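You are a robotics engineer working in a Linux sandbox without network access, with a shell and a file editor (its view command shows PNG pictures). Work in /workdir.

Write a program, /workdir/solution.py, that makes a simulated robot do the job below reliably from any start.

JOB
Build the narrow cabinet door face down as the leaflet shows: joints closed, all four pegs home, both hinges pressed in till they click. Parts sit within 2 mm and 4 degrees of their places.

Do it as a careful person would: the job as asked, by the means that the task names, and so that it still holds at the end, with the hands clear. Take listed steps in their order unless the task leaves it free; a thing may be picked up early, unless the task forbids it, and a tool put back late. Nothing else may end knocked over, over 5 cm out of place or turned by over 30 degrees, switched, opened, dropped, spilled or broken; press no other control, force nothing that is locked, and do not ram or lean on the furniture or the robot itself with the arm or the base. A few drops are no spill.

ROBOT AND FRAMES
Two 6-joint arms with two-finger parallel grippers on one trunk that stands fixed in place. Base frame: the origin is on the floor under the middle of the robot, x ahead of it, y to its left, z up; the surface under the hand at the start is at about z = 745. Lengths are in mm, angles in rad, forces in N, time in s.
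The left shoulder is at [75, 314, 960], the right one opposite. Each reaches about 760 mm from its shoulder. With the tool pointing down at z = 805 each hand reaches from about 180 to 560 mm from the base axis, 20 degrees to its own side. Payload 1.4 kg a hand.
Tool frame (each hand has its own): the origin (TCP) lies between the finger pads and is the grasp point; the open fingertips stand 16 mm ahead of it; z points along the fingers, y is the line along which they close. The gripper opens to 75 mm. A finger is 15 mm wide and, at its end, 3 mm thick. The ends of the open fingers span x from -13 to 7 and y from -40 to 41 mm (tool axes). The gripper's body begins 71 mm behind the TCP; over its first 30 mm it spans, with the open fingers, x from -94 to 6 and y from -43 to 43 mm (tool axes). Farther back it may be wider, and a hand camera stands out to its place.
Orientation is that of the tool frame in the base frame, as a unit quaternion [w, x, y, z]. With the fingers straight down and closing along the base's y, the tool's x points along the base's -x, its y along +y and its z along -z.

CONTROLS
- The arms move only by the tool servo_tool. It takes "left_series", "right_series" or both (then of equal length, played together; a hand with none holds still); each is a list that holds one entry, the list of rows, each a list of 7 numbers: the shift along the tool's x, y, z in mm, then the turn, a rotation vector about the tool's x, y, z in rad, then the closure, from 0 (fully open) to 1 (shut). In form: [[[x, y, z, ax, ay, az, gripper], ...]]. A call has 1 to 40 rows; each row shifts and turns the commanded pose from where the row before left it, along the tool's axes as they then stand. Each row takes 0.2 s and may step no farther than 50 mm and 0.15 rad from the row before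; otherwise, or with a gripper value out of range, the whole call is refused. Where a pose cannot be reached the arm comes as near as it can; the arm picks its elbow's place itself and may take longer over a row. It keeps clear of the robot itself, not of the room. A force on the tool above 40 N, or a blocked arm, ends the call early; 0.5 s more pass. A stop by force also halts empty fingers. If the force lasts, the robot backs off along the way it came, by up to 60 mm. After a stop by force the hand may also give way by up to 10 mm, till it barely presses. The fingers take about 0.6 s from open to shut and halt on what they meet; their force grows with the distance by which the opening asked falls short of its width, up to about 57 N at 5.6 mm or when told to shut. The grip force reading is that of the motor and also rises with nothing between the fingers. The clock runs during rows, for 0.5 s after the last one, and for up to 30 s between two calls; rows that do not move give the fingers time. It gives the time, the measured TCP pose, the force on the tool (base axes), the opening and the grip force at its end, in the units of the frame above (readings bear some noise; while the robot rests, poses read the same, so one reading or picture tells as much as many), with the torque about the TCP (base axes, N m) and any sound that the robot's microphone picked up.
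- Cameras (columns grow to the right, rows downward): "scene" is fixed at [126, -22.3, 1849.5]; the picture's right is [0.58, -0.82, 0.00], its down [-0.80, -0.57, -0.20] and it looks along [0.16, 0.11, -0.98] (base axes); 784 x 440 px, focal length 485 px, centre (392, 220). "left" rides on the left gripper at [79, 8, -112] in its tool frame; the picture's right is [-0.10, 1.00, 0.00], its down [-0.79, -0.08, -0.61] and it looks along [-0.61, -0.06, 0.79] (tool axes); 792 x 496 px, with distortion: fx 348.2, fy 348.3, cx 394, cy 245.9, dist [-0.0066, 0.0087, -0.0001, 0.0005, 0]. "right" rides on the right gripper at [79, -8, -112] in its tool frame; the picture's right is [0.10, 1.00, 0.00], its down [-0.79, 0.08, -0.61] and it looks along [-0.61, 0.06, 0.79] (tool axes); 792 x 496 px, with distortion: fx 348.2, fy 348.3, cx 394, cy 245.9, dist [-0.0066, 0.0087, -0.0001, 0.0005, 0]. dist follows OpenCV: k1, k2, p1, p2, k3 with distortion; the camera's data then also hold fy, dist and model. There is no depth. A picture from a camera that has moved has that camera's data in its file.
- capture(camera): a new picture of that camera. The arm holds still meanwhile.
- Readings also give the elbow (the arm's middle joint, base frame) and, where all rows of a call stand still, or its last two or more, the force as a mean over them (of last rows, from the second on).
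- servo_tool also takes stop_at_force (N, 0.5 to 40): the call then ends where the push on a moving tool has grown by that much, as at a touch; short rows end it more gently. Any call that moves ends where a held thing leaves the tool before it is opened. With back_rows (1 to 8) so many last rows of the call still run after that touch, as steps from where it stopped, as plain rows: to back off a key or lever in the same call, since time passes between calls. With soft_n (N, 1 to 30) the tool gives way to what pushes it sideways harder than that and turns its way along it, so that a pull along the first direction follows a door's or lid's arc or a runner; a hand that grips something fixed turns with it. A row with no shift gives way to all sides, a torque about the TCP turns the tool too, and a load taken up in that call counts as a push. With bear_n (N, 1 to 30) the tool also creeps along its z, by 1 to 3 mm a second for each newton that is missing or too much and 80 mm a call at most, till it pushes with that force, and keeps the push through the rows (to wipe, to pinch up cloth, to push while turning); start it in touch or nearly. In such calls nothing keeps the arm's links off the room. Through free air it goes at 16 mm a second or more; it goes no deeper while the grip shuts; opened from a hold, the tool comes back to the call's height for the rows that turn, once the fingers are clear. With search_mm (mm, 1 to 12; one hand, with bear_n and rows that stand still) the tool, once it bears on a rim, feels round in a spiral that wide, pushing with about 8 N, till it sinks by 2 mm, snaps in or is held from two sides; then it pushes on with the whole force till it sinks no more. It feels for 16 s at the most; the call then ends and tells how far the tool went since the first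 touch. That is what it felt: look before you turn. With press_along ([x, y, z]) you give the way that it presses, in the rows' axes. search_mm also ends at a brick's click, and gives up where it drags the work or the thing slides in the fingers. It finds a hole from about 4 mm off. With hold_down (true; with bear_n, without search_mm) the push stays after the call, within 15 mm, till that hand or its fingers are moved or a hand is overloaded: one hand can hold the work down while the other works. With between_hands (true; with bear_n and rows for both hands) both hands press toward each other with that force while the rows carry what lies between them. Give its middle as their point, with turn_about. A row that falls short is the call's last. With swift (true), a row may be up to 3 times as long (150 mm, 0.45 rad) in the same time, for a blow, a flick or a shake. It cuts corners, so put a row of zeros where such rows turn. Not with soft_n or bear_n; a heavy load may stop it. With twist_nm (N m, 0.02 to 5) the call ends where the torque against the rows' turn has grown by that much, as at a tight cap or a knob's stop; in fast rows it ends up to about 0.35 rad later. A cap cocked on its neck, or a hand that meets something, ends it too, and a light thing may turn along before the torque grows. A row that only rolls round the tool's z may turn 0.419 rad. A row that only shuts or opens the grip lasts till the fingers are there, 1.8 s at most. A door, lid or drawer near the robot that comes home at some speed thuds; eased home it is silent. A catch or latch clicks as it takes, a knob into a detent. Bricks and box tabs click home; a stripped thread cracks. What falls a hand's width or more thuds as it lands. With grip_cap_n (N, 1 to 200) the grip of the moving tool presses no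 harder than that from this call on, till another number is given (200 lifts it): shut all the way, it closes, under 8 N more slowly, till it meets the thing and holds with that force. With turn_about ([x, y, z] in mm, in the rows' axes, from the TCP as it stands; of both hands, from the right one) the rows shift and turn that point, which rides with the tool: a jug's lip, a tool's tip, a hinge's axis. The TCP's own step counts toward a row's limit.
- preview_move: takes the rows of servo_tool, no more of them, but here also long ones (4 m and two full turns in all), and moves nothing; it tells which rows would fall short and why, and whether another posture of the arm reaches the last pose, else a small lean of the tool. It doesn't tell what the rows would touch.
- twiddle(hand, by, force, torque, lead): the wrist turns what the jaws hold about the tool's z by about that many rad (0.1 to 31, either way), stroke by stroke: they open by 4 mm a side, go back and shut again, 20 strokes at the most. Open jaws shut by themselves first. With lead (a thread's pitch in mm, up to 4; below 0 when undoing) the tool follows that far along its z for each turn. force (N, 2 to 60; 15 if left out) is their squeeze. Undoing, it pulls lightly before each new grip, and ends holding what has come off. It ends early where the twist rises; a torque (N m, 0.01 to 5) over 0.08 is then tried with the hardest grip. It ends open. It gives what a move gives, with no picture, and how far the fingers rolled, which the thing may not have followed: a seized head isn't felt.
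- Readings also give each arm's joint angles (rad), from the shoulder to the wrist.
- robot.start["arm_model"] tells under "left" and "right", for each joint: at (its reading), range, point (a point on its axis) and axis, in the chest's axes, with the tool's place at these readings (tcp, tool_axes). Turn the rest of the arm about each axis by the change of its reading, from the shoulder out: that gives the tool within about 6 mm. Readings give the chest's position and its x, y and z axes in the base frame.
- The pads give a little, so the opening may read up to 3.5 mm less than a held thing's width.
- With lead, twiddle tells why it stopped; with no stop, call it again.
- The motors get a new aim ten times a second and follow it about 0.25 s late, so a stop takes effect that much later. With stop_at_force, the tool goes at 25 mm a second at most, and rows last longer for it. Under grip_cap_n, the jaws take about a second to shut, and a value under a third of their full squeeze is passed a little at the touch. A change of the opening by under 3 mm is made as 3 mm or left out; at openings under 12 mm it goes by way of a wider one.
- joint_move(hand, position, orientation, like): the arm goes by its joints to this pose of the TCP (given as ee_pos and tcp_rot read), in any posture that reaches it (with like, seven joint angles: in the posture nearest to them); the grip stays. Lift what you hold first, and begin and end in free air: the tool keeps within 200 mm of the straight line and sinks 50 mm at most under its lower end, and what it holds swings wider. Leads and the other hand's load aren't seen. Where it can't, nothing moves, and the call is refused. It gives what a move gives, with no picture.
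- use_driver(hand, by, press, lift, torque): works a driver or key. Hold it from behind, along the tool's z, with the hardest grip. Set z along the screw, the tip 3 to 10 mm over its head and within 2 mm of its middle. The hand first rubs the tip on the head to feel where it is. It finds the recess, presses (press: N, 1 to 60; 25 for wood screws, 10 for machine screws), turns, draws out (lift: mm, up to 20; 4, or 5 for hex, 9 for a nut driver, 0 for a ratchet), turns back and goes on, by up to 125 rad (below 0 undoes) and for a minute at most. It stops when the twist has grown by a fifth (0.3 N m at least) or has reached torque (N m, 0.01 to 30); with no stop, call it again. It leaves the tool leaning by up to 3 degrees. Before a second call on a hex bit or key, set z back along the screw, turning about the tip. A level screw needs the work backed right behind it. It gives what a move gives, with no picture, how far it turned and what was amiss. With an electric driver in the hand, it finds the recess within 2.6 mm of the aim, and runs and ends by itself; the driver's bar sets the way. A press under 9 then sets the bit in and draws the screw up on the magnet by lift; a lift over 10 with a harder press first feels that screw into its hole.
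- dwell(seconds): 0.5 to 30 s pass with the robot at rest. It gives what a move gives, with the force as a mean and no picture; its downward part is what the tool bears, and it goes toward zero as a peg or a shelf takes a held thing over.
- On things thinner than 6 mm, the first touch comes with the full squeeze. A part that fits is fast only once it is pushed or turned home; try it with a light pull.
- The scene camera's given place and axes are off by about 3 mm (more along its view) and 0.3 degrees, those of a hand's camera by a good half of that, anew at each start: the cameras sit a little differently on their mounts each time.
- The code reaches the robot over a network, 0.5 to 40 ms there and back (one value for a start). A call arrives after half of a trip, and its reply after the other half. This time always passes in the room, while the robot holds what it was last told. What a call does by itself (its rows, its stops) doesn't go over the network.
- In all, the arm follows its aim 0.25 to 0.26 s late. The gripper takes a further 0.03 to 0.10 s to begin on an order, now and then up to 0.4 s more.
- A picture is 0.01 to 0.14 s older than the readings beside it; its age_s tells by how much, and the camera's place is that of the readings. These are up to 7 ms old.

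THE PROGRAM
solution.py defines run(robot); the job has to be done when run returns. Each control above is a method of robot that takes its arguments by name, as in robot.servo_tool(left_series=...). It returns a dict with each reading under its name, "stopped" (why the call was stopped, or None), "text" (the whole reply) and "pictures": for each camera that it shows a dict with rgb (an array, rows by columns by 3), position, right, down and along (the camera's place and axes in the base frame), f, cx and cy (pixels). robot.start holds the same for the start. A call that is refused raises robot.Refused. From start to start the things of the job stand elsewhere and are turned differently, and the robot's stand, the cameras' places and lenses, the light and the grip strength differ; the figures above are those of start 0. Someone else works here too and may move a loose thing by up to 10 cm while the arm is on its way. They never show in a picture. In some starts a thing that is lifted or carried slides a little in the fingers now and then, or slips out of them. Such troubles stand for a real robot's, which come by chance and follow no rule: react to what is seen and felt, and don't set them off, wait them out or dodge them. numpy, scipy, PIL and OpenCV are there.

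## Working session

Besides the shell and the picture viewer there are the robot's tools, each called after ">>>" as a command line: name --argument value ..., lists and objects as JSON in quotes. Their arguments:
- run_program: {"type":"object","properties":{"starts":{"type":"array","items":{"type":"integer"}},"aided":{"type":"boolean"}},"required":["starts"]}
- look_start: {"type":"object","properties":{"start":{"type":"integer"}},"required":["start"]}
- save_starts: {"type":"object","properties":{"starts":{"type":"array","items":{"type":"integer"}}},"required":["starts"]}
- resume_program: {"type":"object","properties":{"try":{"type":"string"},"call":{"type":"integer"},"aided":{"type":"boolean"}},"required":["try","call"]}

Start 0 reads:
time: 0.0
left_ee_pos: [227.6, 502.1, 970.5]
left_tcp_rot: [-0.001, -0.007, 1.0, 0.004]
left_ft_force: [1.2, -0.2, -1.2]
left_moment: [0.02, 0.02, 0.01]
left_opening: 75.0
left_finger_force: 0.1
left_joint angles: [-0.761, 0.075, 0.0, 1.785, 1.276, 1.58, -0.745]
left_elbow: [89.1, 327.2, 1223.0]
right_ee_pos: [260.3, -75.7, 1008.9]
right_tcp_rot: [-0.003, -0.009, 1.0, 0.005]
right_ft_force: [0.2, -0.1, 0.0]
right_moment: [0.0, -0.01, -0.03]
right_opening: 75.0
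right_finger_force: 0.1
right_joint angles: [0.74, 0.234, 0.0, 1.449, 1.456, 1.559, 0.721]
right_elbow: [120.0, -244.9, 1217.1]
chest position: [0.1, 0.0, 960.0]
chest axes: [[1.0, -0.0004, 0.0], [0.0004, 1.0, 0.0], [0.0, 0.0, 1.0]]
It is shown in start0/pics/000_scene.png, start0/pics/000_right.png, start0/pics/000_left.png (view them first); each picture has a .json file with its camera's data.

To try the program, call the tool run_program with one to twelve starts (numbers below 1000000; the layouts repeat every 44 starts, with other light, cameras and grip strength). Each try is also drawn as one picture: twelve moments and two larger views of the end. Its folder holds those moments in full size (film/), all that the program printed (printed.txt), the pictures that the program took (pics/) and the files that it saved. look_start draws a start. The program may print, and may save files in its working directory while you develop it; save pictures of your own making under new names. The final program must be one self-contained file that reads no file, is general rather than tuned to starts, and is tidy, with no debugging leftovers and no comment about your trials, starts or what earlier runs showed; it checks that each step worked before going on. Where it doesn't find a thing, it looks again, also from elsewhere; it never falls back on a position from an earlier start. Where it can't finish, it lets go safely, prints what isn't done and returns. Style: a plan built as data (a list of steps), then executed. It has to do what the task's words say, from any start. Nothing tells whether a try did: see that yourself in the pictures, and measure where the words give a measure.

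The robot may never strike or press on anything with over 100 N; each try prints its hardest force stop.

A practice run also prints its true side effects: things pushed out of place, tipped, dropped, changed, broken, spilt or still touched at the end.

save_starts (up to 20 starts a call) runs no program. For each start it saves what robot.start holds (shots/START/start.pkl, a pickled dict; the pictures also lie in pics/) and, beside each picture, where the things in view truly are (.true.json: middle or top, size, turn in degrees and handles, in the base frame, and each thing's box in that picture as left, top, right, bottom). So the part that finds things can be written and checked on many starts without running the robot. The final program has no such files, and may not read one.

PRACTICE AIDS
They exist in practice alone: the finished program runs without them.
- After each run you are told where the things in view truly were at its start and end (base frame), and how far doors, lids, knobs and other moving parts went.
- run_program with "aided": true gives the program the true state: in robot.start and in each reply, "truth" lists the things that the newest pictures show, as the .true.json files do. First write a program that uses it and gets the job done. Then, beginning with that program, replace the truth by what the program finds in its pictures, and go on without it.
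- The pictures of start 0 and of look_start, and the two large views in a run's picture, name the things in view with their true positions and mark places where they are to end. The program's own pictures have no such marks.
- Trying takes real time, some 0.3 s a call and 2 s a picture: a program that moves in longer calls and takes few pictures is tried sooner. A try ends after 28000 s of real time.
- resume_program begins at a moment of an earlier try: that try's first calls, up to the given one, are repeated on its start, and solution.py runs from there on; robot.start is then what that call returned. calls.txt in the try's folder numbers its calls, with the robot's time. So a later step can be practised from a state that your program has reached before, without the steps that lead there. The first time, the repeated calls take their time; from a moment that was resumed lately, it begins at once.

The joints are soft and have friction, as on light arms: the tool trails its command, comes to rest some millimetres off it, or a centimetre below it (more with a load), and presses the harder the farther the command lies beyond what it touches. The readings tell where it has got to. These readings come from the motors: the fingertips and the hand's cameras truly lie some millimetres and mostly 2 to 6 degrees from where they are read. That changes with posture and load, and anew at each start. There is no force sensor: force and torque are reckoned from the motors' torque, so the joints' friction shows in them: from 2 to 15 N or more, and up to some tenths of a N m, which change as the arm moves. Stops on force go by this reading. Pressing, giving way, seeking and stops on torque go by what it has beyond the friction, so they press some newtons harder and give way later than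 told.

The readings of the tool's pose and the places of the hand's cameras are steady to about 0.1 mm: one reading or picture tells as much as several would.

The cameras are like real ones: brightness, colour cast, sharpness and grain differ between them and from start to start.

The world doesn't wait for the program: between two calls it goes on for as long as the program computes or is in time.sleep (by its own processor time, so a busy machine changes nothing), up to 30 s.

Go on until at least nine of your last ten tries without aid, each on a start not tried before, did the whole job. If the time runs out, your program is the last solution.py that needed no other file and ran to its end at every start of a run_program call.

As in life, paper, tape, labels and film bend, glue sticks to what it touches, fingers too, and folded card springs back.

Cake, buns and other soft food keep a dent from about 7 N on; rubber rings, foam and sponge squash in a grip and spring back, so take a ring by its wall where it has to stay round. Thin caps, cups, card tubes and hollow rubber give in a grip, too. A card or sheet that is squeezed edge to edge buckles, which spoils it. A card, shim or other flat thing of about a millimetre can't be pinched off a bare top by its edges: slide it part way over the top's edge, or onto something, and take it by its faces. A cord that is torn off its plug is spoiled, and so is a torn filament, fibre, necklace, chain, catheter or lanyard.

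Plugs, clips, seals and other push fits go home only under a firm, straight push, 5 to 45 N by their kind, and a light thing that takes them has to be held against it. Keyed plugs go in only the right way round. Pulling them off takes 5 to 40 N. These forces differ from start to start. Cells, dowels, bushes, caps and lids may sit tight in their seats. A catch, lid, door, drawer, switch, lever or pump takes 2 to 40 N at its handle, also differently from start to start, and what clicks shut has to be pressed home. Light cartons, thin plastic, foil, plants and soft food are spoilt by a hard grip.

```bash
cd /workdir; ls -laR . | head -50; cat start0/pics/*.json; nproc; free -g; python3 -c "import cv2, numpy, scipy; print(cv2.__version__, numpy.__version__, scipy.__version__)"; pip list 2>/dev/null
```

```text
.:
total 16
drwxr-xr-x  4 agent agent 4096 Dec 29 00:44 .
drwxr-xr-x 22 root  root  4096 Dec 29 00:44 ..
drwxr-xr-x  2 agent agent 4096 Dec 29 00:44 pics
drwxr-xr-x  3 agent agent 4096 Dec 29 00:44 start0

./pics:
total 8
drwxr-xr-x 2 agent agent 4096 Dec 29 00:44 .
drwxr-xr-x 4 agent agent 4096 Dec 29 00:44 ..

./start0:
total 12
drwxr-xr-x 3 agent agent 4096 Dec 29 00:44 .
drwxr-xr-x 4 agent agent 4096 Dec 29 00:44 ..
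drwxr-xr-x 2 agent agent 4096 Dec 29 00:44 pics

./start0/pics:
total 1400
drwxr-xr-x 2 agent agent   4096 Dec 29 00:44 .
drwxr-xr-x 3 agent agent   4096 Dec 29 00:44 ..
-rw-r--r-- 1 agent agent    276 Jan  1  1970 000_left.json
-rw-r--r-- 1 agent agent 449690 Jan  1  1970 000_left.png
-rw-r--r-- 1 agent agent    274 Jan  1  1970 000_right.json
-rw-r--r-- 1 agent agent 464144 Jan  1  1970 000_right.png
-rw-r--r-- 1 agent agent    193 Jan  1  1970 000_scene.json
-rw-r--r-- 1 agent agent 494864 Jan  1  1970 000_scene.png
{"position": [148.3, 507.1, 1083.7], "right": [0.0839, 0.9965, 0.0096], "down": [0.7889, -0.0723, 0.6104], "along": [0.6089, -0.0436, -0.7921], "f": 348.2, "cx": 394.0, "cy": 245.9, "fy": 348.3, "dist": [-0.0066, 0.0087, -0.0001, 0.0005, 0], "model": "radial", "age_s": 0.089}{"position": [182.8, -85.4, 1121.2], "right": [-0.1145, 0.9933, 0.0113], "down": [0.789, 0.0841, 0.6086], "along": [0.6037, 0.0786, -0.7933], "f": 348.2, "cx": 394.0, "cy": 245.9, "fy": 348.3, "dist": [-0.0066, 0.0087, -0.0001, 0.0005, 0], "model": "radial", "age_s": 0.085}{"position": [126.0, -22.3, 1849.5], "right": [0.5792, -0.8152, 0.0], "down": [-0.7995, -0.5681, -0.195], "along": [0.159, 0.113, -0.9808], "f": 485.1, "cx": 392.0, "cy": 220.0, "age_s": 0.065}2
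               total        used        free      shared  buff/cache   available
Mem:               3           0           3           0           0           3
Swap:              0           0           0
4.12.0 2.3.5 1.16.1
```

View /workdir/start0/pics/000_scene.png

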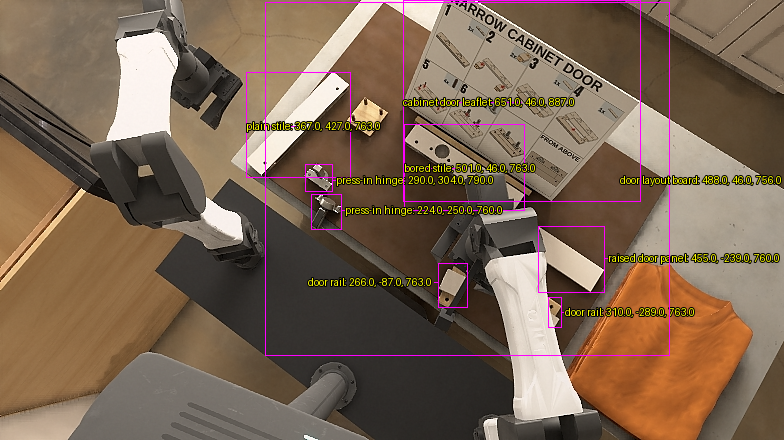

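View /workdir/start0/pics/000_right.png

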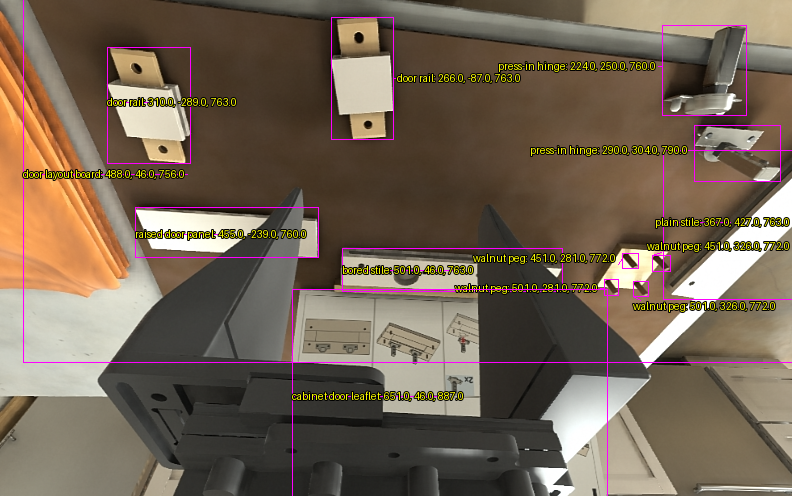

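View /workdir/start0/pics/000_left.png

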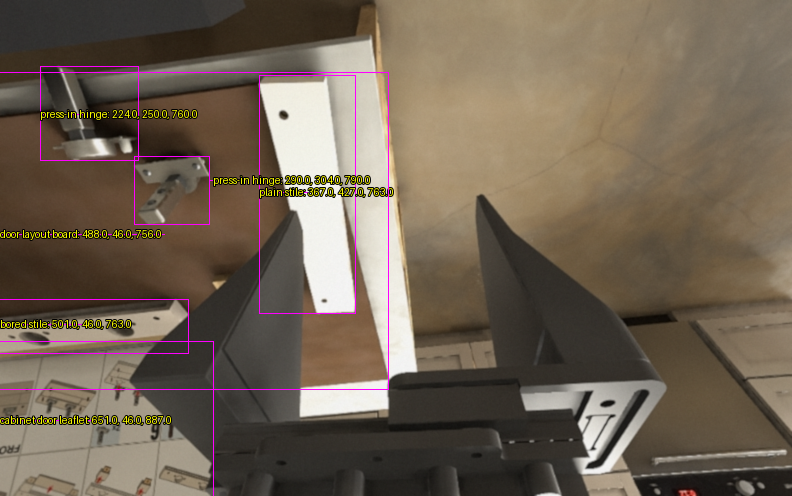

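>>> save_starts --starts '[0,1,2,3,4,5,6,7,8,9,10,11,12,13,14,15,16,17,18,19]'

```text
shots/0: start.pkl, pics/000_scene.true.json, pics/000_right.true.json, pics/000_left.true.json
shots/1: start.pkl, pics/000_scene.true.json, pics/000_right.true.json, pics/000_left.true.json
shots/2: start.pkl, pics/000_scene.true.json, pics/000_right.true.json, pics/000_left.true.json
shots/3: start.pkl, pics/000_scene.true.json, pics/000_right.true.json, pics/000_left.true.json
shots/4: start.pkl, pics/000_scene.true.json, pics/000_right.true.json, pics/000_left.true.json
shots/5: start.pkl, pics/000_scene.true.json, pics/000_right.true.json, pics/000_left.true.json
shots/6: start.pkl, pics/000_scene.true.json, pics/000_right.true.json, pics/000_left.true.json
shots/7: start.pkl, pics/000_scene.true.json, pics/000_right.true.json, pics/000_left.true.json
shots/8: start.pkl, pics/000_scene.true.json, pics/000_right.true.json, pics/000_left.true.json
shots/9: start.pkl, pics/000_scene.true.json, pics/000_right.true.json, pics/000_left.true.json
shots/10: start.pkl, pics/000_scene.true.json, pics/000_right.true.json, pics/000_left.true.json
shots/11: start.pkl, pics/000_scene.true.json, pics/000_right.true.json, pics/000_left.true.json
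shots/12: start.pkl, pics/000_scene.true.json, pics/000_right.true.json, pics/000_left.true.json
shots/13: start.pkl, pics/000_scene.true.json, pics/000_right.true.json, pics/000_left.true.json
shots/14: start.pkl, pics/000_scene.true.json, pics/000_right.true.json, pics/000_left.true.json
shots/15: start.pkl, pics/000_scene.true.json, pics/000_right.true.json, pics/000_left.true.json
shots/16: start.pkl, pics/000_scene.true.json, pics/000_right.true.json, pics/000_left.true.json
shots/17: start.pkl, pics/000_scene.true.json, pics/000_right.true.json, pics/000_left.true.json
shots/18: start.pkl, pics/000_scene.true.json, pics/000_right.true.json, pics/000_left.true.json
shots/19: start.pkl, pics/000_scene.true.json, pics/000_right.true.json, pics/000_left.true.json
```

>>> save_starts --starts '[20,21,22,23,24,25,26,27,28,29,30,31]'

```text
shots/20: start.pkl, pics/000_scene.true.json, pics/000_right.true.json, pics/000_left.true.json
shots/21: start.pkl, pics/000_scene.true.json, pics/000_right.true.json, pics/000_left.true.json
shots/22: start.pkl, pics/000_scene.true.json, pics/000_right.true.json, pics/000_left.true.json
shots/23: start.pkl, pics/000_scene.true.json, pics/000_right.true.json, pics/000_left.true.json
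shots/24: start.pkl, pics/000_scene.true.json, pics/000_right.true.json, pics/000_left.true.json
shots/25: start.pkl, pics/000_scene.true.json, pics/000_right.true.json, pics/000_left.true.json
shots/26: start.pkl, pics/000_scene.true.json, pics/000_right.true.json, pics/000_left.true.json
shots/27: start.pkl, pics/000_scene.true.json, pics/000_right.true.json, pics/000_left.true.json
shots/28: start.pkl, pics/000_scene.true.json, pics/000_right.true.json, pics/000_left.true.json
shots/29: start.pkl, pics/000_scene.true.json, pics/000_right.true.json, pics/000_left.true.json
shots/30: start.pkl, pics/000_scene.true.json, pics/000_right.true.json, pics/000_left.true.json
shots/31: start.pkl, pics/000_scene.true.json, pics/000_right.true.json, pics/000_left.true.json
```

```bash
cd /workdir; ls -R shots/0; cat shots/0/pics/000_scene.true.json; echo; python3 -c "
import pickle
d=pickle.load(open('shots/0/start.pkl','rb'))
for k,v in d.items():
    if k=='pictures':
        for c,p in v.items(): print(c,{a:(b if a!='rgb' else b.shape) for a,b in p.items()})
    else: print(k,':',v)
"
```

```text
shots/0:
pics
start.pkl

shots/0/pics:
000_left.json
000_left.png
000_left.true.json
000_right.json
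000_right.png
000_right.true.json
000_scene.json
000_scene.png
000_scene.true.json
{"time_s": 0.0, "things": [{"name": "bored stile", "centre": [501.0, 46.0, 763.0], "size": [300.0, 52.0, 19.0], "yaw": -90.0, "tilt": 0, "foot_top_z": [754.0, 773.0], "box": [404, 124, 524, 210]}, {"name": "plain stile", "centre": [367.0, 427.0, 763.0], "size": [300.0, 52.0, 19.0], "yaw": -6.0, "tilt": 0, "foot_top_z": [754.0, 773.0], "box": [246, 72, 350, 177]}, {"name": "door rail", "centre": [266.0, -87.0, 763.0], "size": [52.0, 104.0, 19.0], "yaw": -81.0, "tilt": 0, "foot_top_z": [754.0, 773.0], "box": [438, 263, 467, 307]}, {"name": "door rail", "centre": [310.0, -289.0, 763.0], "size": [52.0, 104.0, 19.0], "yaw": 90.0, "tilt": 0, "foot_top_z": [754.0, 773.0], "box": [548, 297, 561, 327]}, {"name": "raised door panel", "centre": [455.0, -239.0, 760.0], "size": [206.0, 59.0, 12.0], "yaw": -90.0, "tilt": 0, "foot_top_z": [754.0, 766.0], "box": [538, 226, 604, 292]}, {"name": "walnut peg", "centre": [451.0, 326.0, 772.0], "size": [8.0, 8.0, 36.0], "yaw": -90.0, "tilt": 0, "foot_top_z": [754.0, 790.0]}, {"name": "walnut peg", "centre": [451.0, 281.0, 772.0], "size": [8.0, 8.0, 36.0], "yaw": -90.0, "tilt": 0, "foot_top_z": [754.0, 790.0]}, {"name": "walnut peg", "centre": [501.0, 326.0, 772.0], "size": [8.0, 8.0, 36.0], "yaw": -90.0, "tilt": 0, "foot_top_z": [754.0, 790.0]}, {"name": "walnut peg", "centre": [501.0, 281.0, 772.0], "size": [8.0, 8.0, 36.0], "yaw": -90.0, "tilt": 0, "foot_top_z": [754.0, 790.0]}, {"name": "press-in hinge", "centre": [290.0, 304.0, 790.0], "size": [64.0, 36.0, 72.0], "yaw": -90.0, "tilt": 0, "foot_top_z": [754.0, 826.0], "box": [305, 164, 332, 191]}, {"name": "press-in hinge", "centre": [224.0, 250.0, 760.0], "size": [64.0, 36.0, 72.0], "yaw": -89.0, "tilt": 117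, "foot_top_z": [728.0, 792.0], "box": [311, 194, 341, 229]}, {"name": "door layout board", "centre": [488.0, 46.0, 756.0], "size": [820.0, 535.0, 23.0], "yaw": -90.0, "tilt": 0, "foot_top_z": [745.0, 768.0], "box": [265, 2, 669, 355]}, {"name": "cabinet door leaflet", "centre": [651.0, 46.0, 887.0], "size": [420.0, 193.0, 265.0], "yaw": -90.0, "tilt": 0, "foot_top_z": [754.0, 1019.0], "box": [403, 0, 640, 201]}]}
stopped : None
text : time: 0.0
left_ee_pos: [227.6, 502.1, 970.5]
left_tcp_rot: [-0.001, -0.007, 1.0, 0.004]
left_ft_force: [1.2, -0.2, -1.2]
left_moment: [0.02, 0.02, 0.01]
left_opening: 75.0
left_finger_force: 0.1
left_joint angles: [-0.761, 0.075, 0.0, 1.785, 1.276, 1.58, -0.745]
left_elbow: [89.1, 327.2, 1223.0]
right_ee_pos: [260.3, -75.7, 1008.9]
right_tcp_rot: [-0.003, -0.009, 1.0, 0.005]
right_ft_force: [0.2, -0.1, 0.0]
right_moment: [0.0, -0.01, -0.03]
right_opening: 75.0
right_finger_force: 0.1
right_joint angles: [0.74, 0.234, 0.0, 1.449, 1.456, 1.559, 0.721]
right_elbow: [120.0, -244.9, 1217.1]
chest position: [0.1, 0.0, 960.0]
chest axes: [[1.0, -0.0004, 0.0], [0.0004, 1.0, 0.0], [0.0, 0.0, 1.0]]
time : 0.0
left_ee_pos : [227.6, 502.1, 970.5]
left_tcp_rot : [-0.001, -0.007, 1.0, 0.004]
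left_ft_force : [1.2, -0.2, -1.2]
left_moment : [0.02, 0.02, 0.01]
left_opening : 75.0
left_finger_force : 0.1
left_joint angles : [-0.761, 0.075, 0.0, 1.785, 1.276, 1.58, -0.745]
left_elbow : [89.1, 327.2, 1223.0]
right_ee_pos : [260.3, -75.7, 1008.9]
right_tcp_rot : [-0.003, -0.009, 1.0, 0.005]
right_ft_force : [0.2, -0.1, 0.0]
right_moment : [0.0, -0.01, -0.03]
right_opening : 75.0
right_finger_force : 0.1
right_joint angles : [0.74, 0.234, 0.0, 1.449, 1.456, 1.559, 0.721]
right_elbow : [120.0, -244.9, 1217.1]
chest position : [0.1, 0.0, 960.0]
chest axes : [[1.0, -0.0004, 0.0], [0.0004, 1.0, 0.0], [0.0, 0.0, 1.0]]
scene {'position': array([ 126. ,  -22.3, 1849.5]), 'right': array([ 0.5792, -0.8152,  0.    ]), 'down': array([-0.7995, -0.5681, -0.195 ]), 'along': array([ 0.159 ,  0.113 , -0.9808]), 'f': 485.1, 'cx': 392.0, 'cy': 220.0, 'age_s': 0.065, 'rgb': (440, 784, 3)}
right {'position': array([ 182.8,  -85.4, 1121.2]), 'right': array([-0.1145,  0.9933,  0.0113]), 'down': array([0.789 , 0.0841, 0.6086]), 'along': array([ 0.6037,  0.0786, -0.7933]), 'f': 348.2, 'cx': 394.0, 'cy': 245.9, 'fy': 348.3, 'dist': array([-0.0066,  0.0087, -0.0001,  0.0005,  0.    ]), 'model': 'radial', 'age_s': 0.085, 'rgb': (496, 792, 3)}
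left {'position': array([ 148.3,  507.1, 1083.7]), 'right': array([0.0839, 0.9965, 0.0096]), 'down': array([ 0.7889, -0.0723,  0.6104]), 'along': array([ 0.6089, -0.0436, -0.7921]), 'f': 348.2, 'cx': 394.0, 'cy': 245.9, 'fy': 348.3, 'dist': array([-0.0066,  0.0087, -0.0001,  0.0005,  0.    ]), 'model': 'radial', 'age_s': 0.089, 'rgb': (496, 792, 3)}
arm_model : {'left': {'at': [-0.76009, 0.07487, 0.0, 1.7853, 1.27618, 1.57882, -0.7456], 'range': [[-2.58309, 3.01942], [-1.53589, 2.05949], [0.0, 0.0], [0.03491, 3.05433], [-1.53589, 1.53589], [0.03491, 3.10669], [-2.05949, 2.05949]], 'point': [[60.0, 300.0, -40.9], [74.5, 313.8, 0.0], [74.5, 313.8, 0.0], [88.8, 327.4, 263.3], [271.4, 500.9, 250.9], [300.3, 528.4, 177.1], [271.6, 501.6, 141.6]], 'axis': [[0.0, 0.0, -1.0], [-0.689, 0.7247, 0.0], [0.0, 0.0, 0.0], [-0.689, 0.7247, 0.0], [-0.689, 0.7247, 0.0], [0.7247, 0.689, 0.0053], [0.0018, -0.0095, 1.0]], 'slides': [False, False, False, False, False, False, False], 'tcp': [227.4, 502.2, 10.6], 'tool_axes': [[-0.9999, -0.0145, 0.0016], [-0.0145, 0.9999, 0.0095], [-0.0018, 0.0095, -1.0]]}, 'right': {'at': [0.73915, 0.2344, 0.0, 1.44932, 1.45526, 1.55928, 0.72134], 'range': [[-2.58309, 3.01942], [-1.53589, 2.05949], [0.0, 0.0], [0.03491, 3.05433], [-1.53589, 1.53589], [0.03491, 3.10669], [-2.05949, 2.05949]], 'point': [[60.0, -300.0, -40.9], [74.8, -286.5, 0.0], [74.8, -286.5, 0.0], [120.1, -245.2, 256.8], [305.0, -76.6, 288.8], [334.3, -49.9, 214.9], [304.9, -76.2, 179.5]], 'axis': [[0.0, 0.0, 1.0], [-0.6737, 0.739, 0.0], [0.0, 0.0, 0.0], [-0.6737, 0.739, 0.0], [-0.6737, 0.739, 0.0], [-0.739, -0.6737, -0.0026], [-0.0058, 0.0103, -0.9999]], 'slides': [False, False, False, False, False, False, False], 'tcp': [260.2, -75.6, 48.8], 'tool_axes': [[-0.9998, -0.0178, 0.0056], [-0.0177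, 0.9998, 0.0104], [-0.0058, 0.0103, -0.9999]]}}
```

```bash
cd /workdir; python3 -c "
import json,pickle,numpy as np
for s in range(32):
    d=json.load(open(f'shots/{s}/pics/000_scene.true.json'))
    st=pickle.load(open(f'shots/{s}/start.pkl','rb'))
    print('---',s, st['left_ee_pos'], st['right_ee_pos'], st['chest position'], st['pictures']['scene']['position'], st['pictures']['scene']['f'])
    for t in d['things']:
        if 'peg' in t['name'] and t is not [x for x in d['things'] if 'peg' in x['name']][0]: continue
        print('   ',t['name'],t['centre'],t['size'],t['yaw'],t['tilt'],t['foot_top_z'])
" | head -220
```

```text
--- 0 [227.6, 502.1, 970.5] [260.3, -75.7, 1008.9] [0.1, 0.0, 960.0] [ 126.   -22.3 1849.5] 485.1
    bored stile [501.0, 46.0, 763.0] [300.0, 52.0, 19.0] -90.0 0 [754.0, 773.0]
    plain stile [367.0, 427.0, 763.0] [300.0, 52.0, 19.0] -6.0 0 [754.0, 773.0]
    door rail [266.0, -87.0, 763.0] [52.0, 104.0, 19.0] -81.0 0 [754.0, 773.0]
    door rail [310.0, -289.0, 763.0] [52.0, 104.0, 19.0] 90.0 0 [754.0, 773.0]
    raised door panel [455.0, -239.0, 760.0] [206.0, 59.0, 12.0] -90.0 0 [754.0, 766.0]
    walnut peg [451.0, 326.0, 772.0] [8.0, 8.0, 36.0] -90.0 0 [754.0, 790.0]
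    press-in hinge [290.0, 304.0, 790.0] [64.0, 36.0, 72.0] -90.0 0 [754.0, 826.0]
    press-in hinge [224.0, 250.0, 760.0] [64.0, 36.0, 72.0] -89.0 117 [728.0, 792.0]
    door layout board [488.0, 46.0, 756.0] [820.0, 535.0, 23.0] -90.0 0 [745.0, 768.0]
    cabinet door leaflet [651.0, 46.0, 887.0] [420.0, 193.0, 265.0] -90.0 0 [754.0, 1019.0]
--- 1 [324.9, 347.2, 1009.2] [269.1, 0.1, 994.0] [-0.1, -0.2, 960.0] [-286.8 1147.7 1637.9] 604.4
    bored stile [451.0, 96.0, 763.0] [300.0, 52.0, 19.0] -90.0 0 [754.0, 773.0]
    plain stile [363.0, 498.0, 763.0] [300.0, 52.0, 19.0] -14.0 0 [754.0, 773.0]
    door rail [197.0, -118.0, 763.0] [52.0, 104.0, 19.0] -169.0 0 [754.0, 773.0]
    door rail [260.0, -239.0, 763.0] [52.0, 104.0, 19.0] 90.0 0 [754.0, 773.0]
    raised door panel [405.0, -189.0, 760.0] [206.0, 59.0, 12.0] -90.0 0 [754.0, 766.0]
    walnut peg [401.0, 376.0, 772.0] [8.0, 8.0, 36.0] -90.0 0 [754.0, 790.0]
    press-in hinge [225.0, 370.0, 766.0] [64.0, 36.0, 72.0] -38.0 105 [739.0, 792.0]
    press-in hinge [320.0, 354.0, 790.0] [64.0, 36.0, 72.0] -90.0 0 [754.0, 826.0]
    door layout board [438.0, 96.0, 756.0] [820.0, 535.0, 23.0] -90.0 0 [745.0, 768.0]
    cabinet door leaflet [601.0, 96.0, 887.0] [420.0, 193.0, 265.0] -90.0 0 [754.0, 1019.0]
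--- 2 [204.5, 516.0, 969.6] [270.3, 0.7, 973.9] [-0.0, -0.0, 960.0] [-318.6 -870.4 2153.2] 604.4
    bored stile [561.0, 115.0, 763.0] [300.0, 52.0, 19.0] -90.0 0 [754.0, 773.0]
    plain stile [537.0, 482.0, 763.0] [300.0, 52.0, 19.0] -1.0 0 [754.0, 773.0]
    door rail [338.0, -67.0, 763.0] [52.0, 104.0, 19.0] 176.0 0 [754.0, 773.0]
    door rail [372.0, -221.0, 763.0] [52.0, 104.0, 19.0] 90.0 0 [754.0, 773.0]
    raised door panel [517.0, -170.0, 760.0] [206.0, 59.0, 12.0] -90.0 0 [754.0, 766.0]
    walnut peg [511.0, 395.0, 772.0] [8.0, 8.0, 36.0] -90.0 0 [754.0, 790.0]
    press-in hinge [333.0, 387.0, 766.0] [64.0, 36.0, 72.0] 88.0 105 [739.0, 792.0]
    press-in hinge [414.0, 385.0, 766.0] [64.0, 36.0, 72.0] 40.0 105 [739.0, 792.0]
    door layout board [549.0, 115.0, 756.0] [820.0, 535.0, 23.0] -90.0 0 [745.0, 768.0]
--- 3 [234.8, 494.3, 1022.6] [267.8, -67.2, 1004.5] [-0.1, -0.1, 960.1] [ 174.  -119.3 1812.4] 557.9
    bored stile [551.0, 46.0, 763.0] [300.0, 52.0, 19.0] -90.0 0 [754.0, 773.0]
    plain stile [446.0, 411.0, 763.0] [300.0, 52.0, 19.0] 0.0 0 [754.0, 773.0]
    door rail [364.0, -160.0, 763.0] [52.0, 104.0, 19.0] -11.0 0 [754.0, 773.0]
    door rail [360.0, -289.0, 763.0] [52.0, 104.0, 19.0] 90.0 0 [754.0, 773.0]
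    raised door panel [505.0, -239.0, 760.0] [206.0, 59.0, 12.0] -90.0 0 [754.0, 766.0]
    walnut peg [501.0, 326.0, 772.0] [8.0, 8.0, 36.0] -90.0 0 [754.0, 790.0]
    press-in hinge [315.0, 320.0, 766.0] [64.0, 36.0, 72.0] 98.0 105 [739.0, 792.0]
    press-in hinge [464.0, 308.0, 771.0] [64.0, 36.0, 72.0] 88.0 93 [751.0, 791.0]
    door layout board [538.0, 46.0, 756.0] [820.0, 535.0, 23.0] -90.0 0 [745.0, 768.0]
--- 4 [214.0, 513.6, 970.0] [270.3, -25.9, 972.4] [0.2, 0.1, 960.0] [-260.9 1634.6 1280.2] 604.4
    bored stile [501.0, 96.0, 763.0] [300.0, 52.0, 19.0] -90.0 0 [754.0, 773.0]
    plain stile [396.0, 461.0, 763.0] [300.0, 52.0, 19.0] 0.0 0 [754.0, 773.0]
    door rail [283.0, -149.0, 763.0] [52.0, 104.0, 19.0] 83.0 0 [754.0, 773.0]
    door rail [287.0, -64.0, 763.0] [52.0, 104.0, 19.0] 78.0 0 [754.0, 773.0]
    raised door panel [455.0, -189.0, 760.0] [206.0, 59.0, 12.0] -90.0 0 [754.0, 766.0]
    walnut peg [451.0, 376.0, 772.0] [8.0, 8.0, 36.0] -90.0 0 [754.0, 790.0]
    press-in hinge [290.0, 354.0, 790.0] [64.0, 36.0, 72.0] -90.0 0 [754.0, 826.0]
    press-in hinge [582.0, 394.0, 766.0] [64.0, 36.0, 72.0] 30.0 105 [739.0, 792.0]
    door layout board [488.0, 96.0, 756.0] [820.0, 535.0, 23.0] -90.0 0 [745.0, 768.0]
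    cabinet door leaflet [651.0, 96.0, 887.0] [420.0, 193.0, 265.0] -90.0 0 [754.0, 1019.0]
--- 5 [220.0, 500.0, 1029.1] [265.7, -55.6, 971.8] [-0.0, -0.1, 960.1] [-207.9  732.1 1377.6] 552.0
    bored stile [451.0, 46.0, 763.0] [300.0, 52.0, 19.0] -90.0 0 [754.0, 773.0]
    plain stile [346.0, 411.0, 763.0] [300.0, 52.0, 19.0] 0.0 0 [754.0, 773.0]
    door rail [257.0, -79.0, 763.0] [52.0, 104.0, 19.0] 141.0 0 [754.0, 773.0]
    door rail [230.0, -288.0, 763.0] [52.0, 104.0, 19.0] -140.0 0 [754.0, 773.0]
    raised door panel [405.0, -239.0, 760.0] [206.0, 59.0, 12.0] -90.0 0 [754.0, 766.0]
    walnut peg [401.0, 326.0, 772.0] [8.0, 8.0, 36.0] -90.0 0 [754.0, 790.0]
    press-in hinge [240.0, 304.0, 790.0] [64.0, 36.0, 72.0] -90.0 0 [754.0, 826.0]
    press-in hinge [320.0, 304.0, 790.0] [64.0, 36.0, 72.0] -90.0 0 [754.0, 826.0]
    door layout board [438.0, 46.0, 756.0] [820.0, 535.0, 23.0] -90.0 0 [745.0, 768.0]
    cabinet door leaflet [601.0, 46.0, 887.0] [420.0, 193.0, 265.0] -90.0 0 [754.0, 1019.0]
--- 6 [183.2, 523.9, 994.0] [269.9, -31.1, 972.3] [0.1, 0.1, 960.0] [-183.  1058.5 2268.9] 604.4
    bored stile [501.0, 146.0, 763.0] [300.0, 52.0, 19.0] -90.0 0 [754.0, 773.0]
    plain stile [396.0, 511.0, 763.0] [300.0, 52.0, 19.0] 0.0 0 [754.0, 773.0]
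    door rail [310.0, -89.0, 763.0] [52.0, 104.0, 19.0] -90.0 0 [754.0, 773.0]
    door rail [293.0, -206.0, 763.0] [52.0, 104.0, 19.0] 90.0 0 [754.0, 773.0]
    raised door panel [455.0, -139.0, 760.0] [206.0, 59.0, 12.0] -90.0 0 [754.0, 766.0]
    walnut peg [451.0, 426.0, 772.0] [8.0, 8.0, 36.0] -90.0 0 [754.0, 790.0]
    press-in hinge [242.0, 264.0, 760.0] [64.0, 36.0, 72.0] 91.0 96 [739.0, 782.0]
    press-in hinge [372.0, 430.0, 766.0] [64.0, 36.0, 72.0] -90.0 105 [739.0, 792.0]
    door layout board [488.0, 146.0, 756.0] [820.0, 535.0, 23.0] -90.0 0 [745.0, 768.0]
    cabinet door leaflet [651.0, 146.0, 887.0] [420.0, 193.0, 265.0] -90.0 0 [754.0, 1019.0]
--- 7 [267.1, 452.5, 967.7] [336.5, -204.3, 971.8] [-0.0, 0.2, 960.0] [-145.4 -621.1 1943.2] 604.4
    bored stile [500.0, -54.0, 763.0] [300.0, 52.0, 19.0] -90.0 0 [754.0, 773.0]
    plain stile [577.0, 277.0, 763.0] [300.0, 52.0, 19.0] 2.0 0 [754.0, 773.0]
    door rail [280.0, -262.0, 763.0] [52.0, 104.0, 19.0] -133.0 0 [754.0, 773.0]
    door rail [302.0, -393.0, 763.0] [52.0, 104.0, 19.0] 80.0 0 [754.0, 773.0]
    raised door panel [455.0, -339.0, 760.0] [206.0, 59.0, 12.0] -90.0 0 [754.0, 766.0]
    walnut peg [451.0, 226.0, 772.0] [8.0, 8.0, 36.0] -90.0 0 [754.0, 790.0]
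    press-in hinge [263.0, 230.0, 766.0] [64.0, 36.0, 72.0] -99.0 105 [739.0, 792.0]
    press-in hinge [370.0, 204.0, 790.0] [64.0, 36.0, 72.0] -90.0 0 [754.0, 826.0]
    door layout board [488.0, -54.0, 756.0] [820.0, 535.0, 23.0] -90.0 0 [745.0, 768.0]
    cabinet door leaflet [651.0, -54.0, 887.0] [420.0, 193.0, 265.0] -90.0 0 [754.0, 1019.0]
--- 8 [207.9, 516.2, 969.1] [268.5, -8.8, 973.1] [0.0, 0.2, 959.9] [ 176.   -31.1 1818.6] 465.0
    bored stile [551.0, 96.0, 763.0] [300.0, 52.0, 19.0] -90.0 0 [754.0, 773.0]
    plain stile [421.0, 383.0, 763.0] [300.0, 52.0, 19.0] 94.0 0 [754.0, 773.0]
    door rail [313.0, -61.0, 763.0] [52.0, 104.0, 19.0] 147.0 0 [754.0, 773.0]
    door rail [355.0, -193.0, 763.0] [52.0, 104.0, 19.0] 138.0 0 [754.0, 773.0]
    raised door panel [505.0, -189.0, 760.0] [206.0, 59.0, 12.0] -90.0 0 [754.0, 766.0]
    walnut peg [501.0, 376.0, 772.0] [8.0, 8.0, 36.0] -90.0 0 [754.0, 790.0]
    press-in hinge [622.0, 390.0, 766.0] [64.0, 36.0, 72.0] 137.0 105 [739.0, 792.0]
    press-in hinge [305.0, 384.0, 766.0] [64.0, 36.0, 72.0] 118.0 105 [739.0, 792.0]
    door layout board [538.0, 96.0, 756.0] [820.0, 535.0, 23.0] -90.0 0 [745.0, 768.0]
--- 9 [332.1, 303.9, 971.8] [266.6, -28.6, 973.3] [0.1, -0.0, 960.1] [-249.4 1071.9 1625.6] 604.4
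    bored stile [461.0, 111.0, 763.0] [300.0, 52.0, 19.0] -90.0 0 [754.0, 773.0]
    plain stile [359.0, 477.0, 763.0] [300.0, 52.0, 19.0] 0.0 0 [754.0, 773.0]
    door rail [271.0, -32.0, 763.0] [52.0, 104.0, 19.0] -174.0 0 [754.0, 773.0]
    door rail [243.0, -162.0, 763.0] [52.0, 104.0, 19.0] -31.0 0 [754.0, 773.0]
    raised door panel [414.0, -173.0, 760.0] [206.0, 59.0, 12.0] -90.0 0 [754.0, 766.0]
    walnut peg [414.0, 392.0, 772.0] [8.0, 8.0, 36.0] -90.0 0 [754.0, 790.0]
    press-in hinge [227.0, 367.0, 766.0] [64.0, 36.0, 72.0] 46.0 105 [739.0, 792.0]
    press-in hinge [322.0, 385.0, 766.0] [64.0, 36.0, 72.0] -78.0 105 [739.0, 792.0]
    door layout board [449.0, 111.0, 756.0] [820.0, 535.0, 23.0] -90.0 0 [745.0, 768.0]
    cabinet door leaflet [612.0, 110.0, 887.0] [420.0, 193.0, 265.0] -90.0 0 [754.0, 1019.0]
--- 10 [249.6, 476.3, 969.3] [309.7, -132.3, 977.3] [0.0, 0.1, 960.0] [-380.  -757.9 2193.5] 604.4
    bored stile [600.0, -4.0, 763.0] [300.0, 52.0, 19.0] -90.0 0 [754.0, 773.0]
    plain stile [496.0, 361.0, 763.0] [300.0, 52.0, 19.0] 0.0 0 [754.0, 773.0]
    door rail [403.0, -153.0, 763.0] [52.0, 104.0, 19.0] -36.0 0 [754.0, 773.0]
    door rail [410.0, -339.0, 763.0] [52.0, 104.0, 19.0] 90.0 0 [754.0, 773.0]
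    raised door panel [555.0, -289.0, 760.0] [206.0, 59.0, 12.0] -90.0 0 [754.0, 766.0]
    walnut peg [551.0, 276.0, 772.0] [8.0, 8.0, 36.0] -90.0 0 [754.0, 790.0]
    press-in hinge [390.0, 254.0, 790.0] [64.0, 36.0, 72.0] -90.0 0 [754.0, 826.0]
    press-in hinge [484.0, 279.0, 766.0] [64.0, 36.0, 72.0] -164.0 105 [739.0, 792.0]
    door layout board [588.0, -4.0, 756.0] [820.0, 535.0, 23.0] -90.0 0 [745.0, 768.0]
--- 11 [329.5, 215.7, 971.7] [268.6, -18.7, 972.4] [-0.1, -0.1, 960.1] [-693.5 1223.7 1743.9] 604.4
    bored stile [455.0, 61.0, 763.0] [300.0, 52.0, 19.0] -91.0 0 [754.0, 773.0]
    plain stile [354.0, 427.0, 763.0] [300.0, 52.0, 19.0] -1.0 0 [754.0, 773.0]
    door rail [234.0, -155.0, 763.0] [52.0, 104.0, 19.0] -51.0 0 [754.0, 773.0]
    door rail [254.0, -25.0, 763.0] [52.0, 104.0, 19.0] -89.0 0 [754.0, 773.0]
    raised door panel [407.0, -224.0, 760.0] [206.0, 59.0, 12.0] -91.0 0 [754.0, 766.0]
    walnut peg [408.0, 341.0, 772.0] [8.0, 8.0, 36.0] -91.0 0 [754.0, 790.0]
    press-in hinge [253.0, 345.0, 766.0] [64.0, 36.0, 72.0] -40.0 105 [739.0, 792.0]
    press-in hinge [342.0, 338.0, 766.0] [64.0, 36.0, 72.0] -164.0 105 [739.0, 792.0]
    door layout board [443.0, 61.0, 756.0] [820.0, 535.0, 23.0] -91.0 0 [745.0, 768.0]
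    cabinet door leaflet [606.0, 59.0, 887.0] [420.0, 193.0, 265.0] -91.0 0 [754.0, 1019.0]
--- 12 [333.2, 272.5, 997.2] [272.4, 1.6, 973.4] [0.2, -0.1, 959.9] [ -85.5  831.4 1419.8] 538.0
    bored stile [451.0, 96.0, 763.0] [300.0, 52.0, 19.0] -90.0 0 [754.0, 773.0]
    plain stile [346.0, 461.0, 763.0] [300.0, 52.0, 19.0] 0.0 0 [754.0, 773.0]
    door rail [240.0, -133.0, 763.0] [52.0, 104.0, 19.0] -134.0 0 [754.0, 773.0]
    door rail [218.0, -241.0, 763.0] [52.0, 104.0, 19.0] -73.0 0 [754.0, 773.0]
    raised door panel [405.0, -189.0, 760.0] [206.0, 59.0, 12.0] -90.0 0 [754.0, 766.0]
    walnut peg [401.0, 376.0, 772.0] [8.0, 8.0, 36.0] -90.0 0 [754.0, 790.0]
    press-in hinge [240.0, 354.0, 790.0] [64.0, 36.0, 72.0] -90.0 0 [754.0, 826.0]
    press-in hinge [320.0, 354.0, 790.0] [64.0, 36.0, 72.0] -90.0 0 [754.0, 826.0]
    door layout board [438.0, 96.0, 756.0] [820.0, 535.0, 23.0] -90.0 0 [745.0, 768.0]
    cabinet door leaflet [601.0, 96.0, 887.0] [420.0, 193.0, 265.0] -90.0 0 [754.0, 1019.0]
--- 13 [245.8, 483.0, 969.0] [251.6, -98.9, 1014.7] [-0.1, -0.0, 960.0] [ -56.1   47.6 1805.4] 604.4
    bored stile [500.0, -4.0, 763.0] [300.0, 52.0, 19.0] -90.0 0 [754.0, 773.0]
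    plain stile [383.0, 412.0, 762.0] [300.0, 52.0, 19.0] 5.0 12 [745.0, 780.0]
    door rail [295.0, -191.0, 763.0] [52.0, 104.0, 19.0] 73.0 0 [754.0, 773.0]
    door rail [372.0, -75.0, 763.0] [52.0, 104.0, 19.0] -96.0 0 [754.0, 773.0]
    raised door panel [455.0, -289.0, 760.0] [206.0, 59.0, 12.0] -90.0 0 [754.0, 766.0]
    walnut peg [451.0, 276.0, 772.0] [8.0, 8.0, 36.0] -90.0 0 [754.0, 790.0]
    press-in hinge [531.0, 285.0, 766.0] [64.0, 36.0, 72.0] -139.0 105 [739.0, 792.0]
    press-in hinge [351.0, 318.0, 766.0] [64.0, 36.0, 72.0] -124.0 105 [739.0, 792.0]
    door layout board [488.0, -4.0, 756.0] [820.0, 535.0, 23.0] -90.0 0 [745.0, 768.0]
    cabinet door leaflet [651.0, -4.0, 887.0] [420.0, 193.0, 265.0] -90.0 0 [754.0, 1019.0]
--- 14 [223.6, 504.4, 1012.6] [319.8, -93.3, 972.6] [-0.1, 0.2, 960.0] [-888.3 1561.5 1986.9] 604.4
    bored stile [501.0, 46.0, 763.0] [300.0, 52.0, 19.0] -90.0 0 [754.0, 773.0]
    plain stile [413.0, 443.0, 763.0] [300.0, 52.0, 19.0] 2.0 0 [754.0, 773.0]
    door rail [272.0, -64.0, 763.0] [52.0, 104.0, 19.0] 25.0 0 [754.0, 773.0]
    door rail [276.0, -253.0, 763.0] [52.0, 104.0, 19.0] 153.0 0 [754.0, 773.0]
    raised door panel [455.0, -239.0, 760.0] [206.0, 59.0, 12.0] -90.0 0 [754.0, 766.0]
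    walnut peg [451.0, 326.0, 772.0] [8.0, 8.0, 36.0] -90.0 0 [754.0, 790.0]
    press-in hinge [594.0, 327.0, 766.0] [64.0, 36.0, 72.0] 32.0 105 [739.0, 792.0]
    press-in hinge [386.0, 323.0, 766.0] [64.0, 36.0, 72.0] -137.0 105 [739.0, 792.0]
    door layout board [488.0, 46.0, 756.0] [820.0, 535.0, 23.0] -90.0 0 [745.0, 768.0]
    cabinet door leaflet [651.0, 46.0, 887.0] [420.0, 193.0, 265.0] -90.0 0 [754.0, 1019.0]
--- 15 [214.0, 511.4, 969.4] [268.0, -37.5, 972.5] [0.0, -0.0, 960.0] [-203.8 1463.6 1749.6] 604.4
    bored stile [551.0, 96.0, 763.0] [300.0, 52.0, 19.0] -90.0 0 [754.0, 773.0]
    plain stile [423.0, 454.0, 763.0] [300.0, 52.0, 19.0] 175.0 0 [754.0, 773.0]
    door rail [349.0, -76.0, 763.0] [52.0, 104.0, 19.0] -147.0 0 [754.0, 773.0]
    door rail [360.0, -239.0, 763.0] [52.0, 104.0, 19.0] 90.0 0 [754.0, 773.0]
    raised door panel [505.0, -189.0, 760.0] [206.0, 59.0, 12.0] -90.0 0 [754.0, 766.0]
    walnut peg [501.0, 376.0, 772.0] [8.0, 8.0, 36.0] -90.0 0 [754.0, 790.0]
    press-in hinge [340.0, 354.0, 790.0] [64.0, 36.0, 72.0] -90.0 0 [754.0, 826.0]
    press-in hinge [420.0, 354.0, 790.0] [64.0, 36.0, 72.0] -90.0 0 [754.0, 826.0]
    door layout board [538.0, 96.0, 756.0] [820.0, 535.0, 23.0] -90.0 0 [745.0, 768.0]
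--- 16 [224.4, 506.1, 967.6] [266.6, -53.0, 971.5] [-0.1, 0.0, 960.1] [-153.  -787.9 2295.2] 604.4
    bored stile [557.0, 108.0, 763.0] [300.0, 52.0, 19.0] -91.0 0 [754.0, 773.0]
    plain stile [569.0, 499.0, 763.0] [300.0, 52.0, 19.0] 176.0 0 [754.0, 773.0]
    door rail [362.0, -122.0, 763.0] [52.0, 104.0, 19.0] -91.0 0 [754.0, 773.0]
    door rail [350.0, -18.0, 763.0] [52.0, 104.0, 19.0] 169.0 0 [754.0, 773.0]
    raised door panel [506.0, -176.0, 760.0] [206.0, 59.0, 12.0] -91.0 0 [754.0, 766.0]
    walnut peg [513.0, 389.0, 772.0] [8.0, 8.0, 36.0] -91.0 0 [754.0, 790.0]
    press-in hinge [318.0, 417.0, 766.0] [64.0, 36.0, 72.0] 84.0 105 [739.0, 792.0]
    press-in hinge [300.0, 125.0, 760.0] [64.0, 36.0, 72.0] 89.0 96 [739.0, 782.0]
    door layout board [544.0, 109.0, 756.0] [820.0, 535.0, 23.0] -91.0 0 [745.0, 768.0]
--- 17 [243.6, 480.6, 967.9] [276.3, -440.3, 968.0] [0.1, -0.1, 960.0] [ -77.7 -794.7 1843.9] 604.4
    bored stile [607.0, 12.0, 763.0] [300.0, 52.0, 19.0] -91.0 0 [754.0, 773.0]
    plain stile [512.0, 380.0, 763.0] [300.0, 52.0, 19.0] -1.0 0 [754.0, 773.0]
    door rail [381.0, -127.0, 763.0] [52.0, 104.0, 19.0] 145.0 0 [754.0, 773.0]
    door rail [351.0, -291.0, 763.0] [52.0, 104.0, 19.0] -10.0 0 [754.0, 773.0]
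    raised door panel [555.0, -271.0, 760.0] [206.0, 59.0, 12.0] -91.0 0 [754.0, 766.0]
    walnut peg [615.0, 292.0, 772.0] [8.0, 8.0, 36.0] -91.0 0 [754.0, 790.0]
    press-in hinge [404.0, 276.0, 790.0] [64.0, 36.0, 72.0] -91.0 0 [754.0, 826.0]
    press-in hinge [484.0, 274.0, 790.0] [64.0, 36.0, 72.0] -91.0 0 [754.0, 826.0]
    folded orange t-shirt [504.0, -581.0, 774.0] [286.0, 372.0, 20.0] -89.0 0 [765.0, 784.0]
    folded orange t-shirt [513.0, -578.0, 754.0] [286.0, 372.0, 20.0] -91.0 0 [741.0, 767.0]
--- 18 [244.8, 483.6, 996.4] [276.5, -438.2, 969.4] [-0.0, -0.0, 959.9] [  87.9 -537.6 1621.9] 452.2
    bored stile [558.0, -1.0, 763.0] [300.0, 52.0, 19.0] -90.0 0 [754.0, 773.0]
    plain stile [453.0, 364.0, 763.0] [300.0, 52.0, 19.0] 0.0 0 [754.0, 773.0]
    door rail [388.0, -78.0, 763.0] [52.0, 104.0, 19.0] 86.0 0 [754.0, 773.0]
    door rail [294.0, -137.0, 763.0] [52.0, 104.0, 19.0] -180.0 0 [754.0, 773.0]
    raised door panel [513.0, -286.0, 760.0] [206.0, 59.0, 12.0] -90.0 0 [754.0, 766.0]
    press-in hinge [333.0, 278.0, 766.0] [64.0, 36.0, 72.0] -25.0 105 [739.0, 792.0]
    press-in hinge [456.0, 257.0, 766.0] [64.0, 36.0, 72.0] -18.0 105 [739.0, 792.0]
    folded orange t-shirt [454.0, -581.0, 774.0] [286.0, 372.0, 20.0] -89.0 0 [765.0, 784.0]
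    folded orange t-shirt [462.0, -578.0, 754.0] [286.0, 372.0, 20.0] -91.0 0 [741.0, 767.0]
--- 19 [252.1, 479.6, 969.7] [314.5, -96.2, 972.1] [-0.0, -0.1, 959.8] [-410.5 -690.4 2260. ] 604.4
    bored stile [550.0, -4.0, 763.0] [300.0, 52.0, 19.0] -90.0 0 [754.0, 773.0]
    plain stile [445.0, 361.0, 763.0] [300.0, 52.0, 19.0] 0.0 0 [754.0, 773.0]
    door rail [341.0, -199.0, 763.0] [52.0, 104.0, 19.0] -151.0 0 [754.0, 773.0]
    door rail [360.0, -339.0, 763.0] [52.0, 104.0, 19.0] 90.0 0 [754.0, 773.0]
    raised door panel [505.0, -289.0, 760.0] [206.0, 59.0, 12.0] -90.0 0 [754.0, 766.0]
    walnut peg [500.0, 276.0, 772.0] [8.0, 8.0, 36.0] -90.0 0 [754.0, 790.0]
    press-in hinge [473.0, 450.0, 753.0] [64.0, 36.0, 72.0] -165.0 112 [723.0, 783.0]
    press-in hinge [383.0, 285.0, 766.0] [64.0, 36.0, 72.0] 168.0 105 [739.0, 792.0]
    door layout board [538.0, -4.0, 756.0] [820.0, 535.0, 23.0] -90.0 0 [745.0, 768.0]
    cabinet door leaflet [701.0, -4.0, 887.0] [420.0, 193.0, 265.0] -90.0 0 [754.0, 1019.0]
--- 20 [236.9, 492.0, 970.0] [263.9, -66.3, 971.5] [0.0, -0.0, 960.2] [ 151.1 -722.  1417.1] 497.4
    bored stile [559.0, 7.0, 763.0] [300.0, 52.0, 19.0] -89.0 0 [754.0, 773.0]
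    plain stile [594.0, 355.0, 763.0] [300.0, 52.0, 19.0] -4.0 0 [754.0, 773.0]
    door rail [349.0, -75.0, 763.0] [52.0, 104.0, 19.0] -94.0 0 [754.0, 773.0]
    door rail [372.0, -330.0, 763.0] [52.0, 104.0, 19.0] 91.0 0 [754.0, 773.0]
    raised door panel [516.0, -278.0, 760.0] [206.0, 59.0, 12.0] -89.0 0 [754.0, 766.0]
    walnut peg [506.0, 287.0, 772.0] [8.0, 8.0, 36.0] -89.0 0 [754.0, 790.0]Exception ignored on flushing sys.stdout:
BrokenPipeError: [Errno 32] Broken pipe
```

```bash
cd /workdir; mkdir -p v; python3 -c "
import cv2,numpy as np
for k in range(2):
    ims=[cv2.imread(f'shots/{s}/pics/000_scene.png') for s in range(k*6,k*6+6)]
    print([i.shape for i in ims])
    cv2.imwrite(f'v/m{k}.png',np.vstack([np.hstack(ims[i:i+2]) for i in (0,2,4)]))
"
```

```text
[(440, 784, 3), (440, 784, 3), (440, 784, 3), (440, 784, 3), (440, 784, 3), (440, 784, 3)]
[(440, 784, 3), (440, 784, 3), (440, 784, 3), (440, 784, 3), (440, 784, 3), (440, 784, 3)]
```

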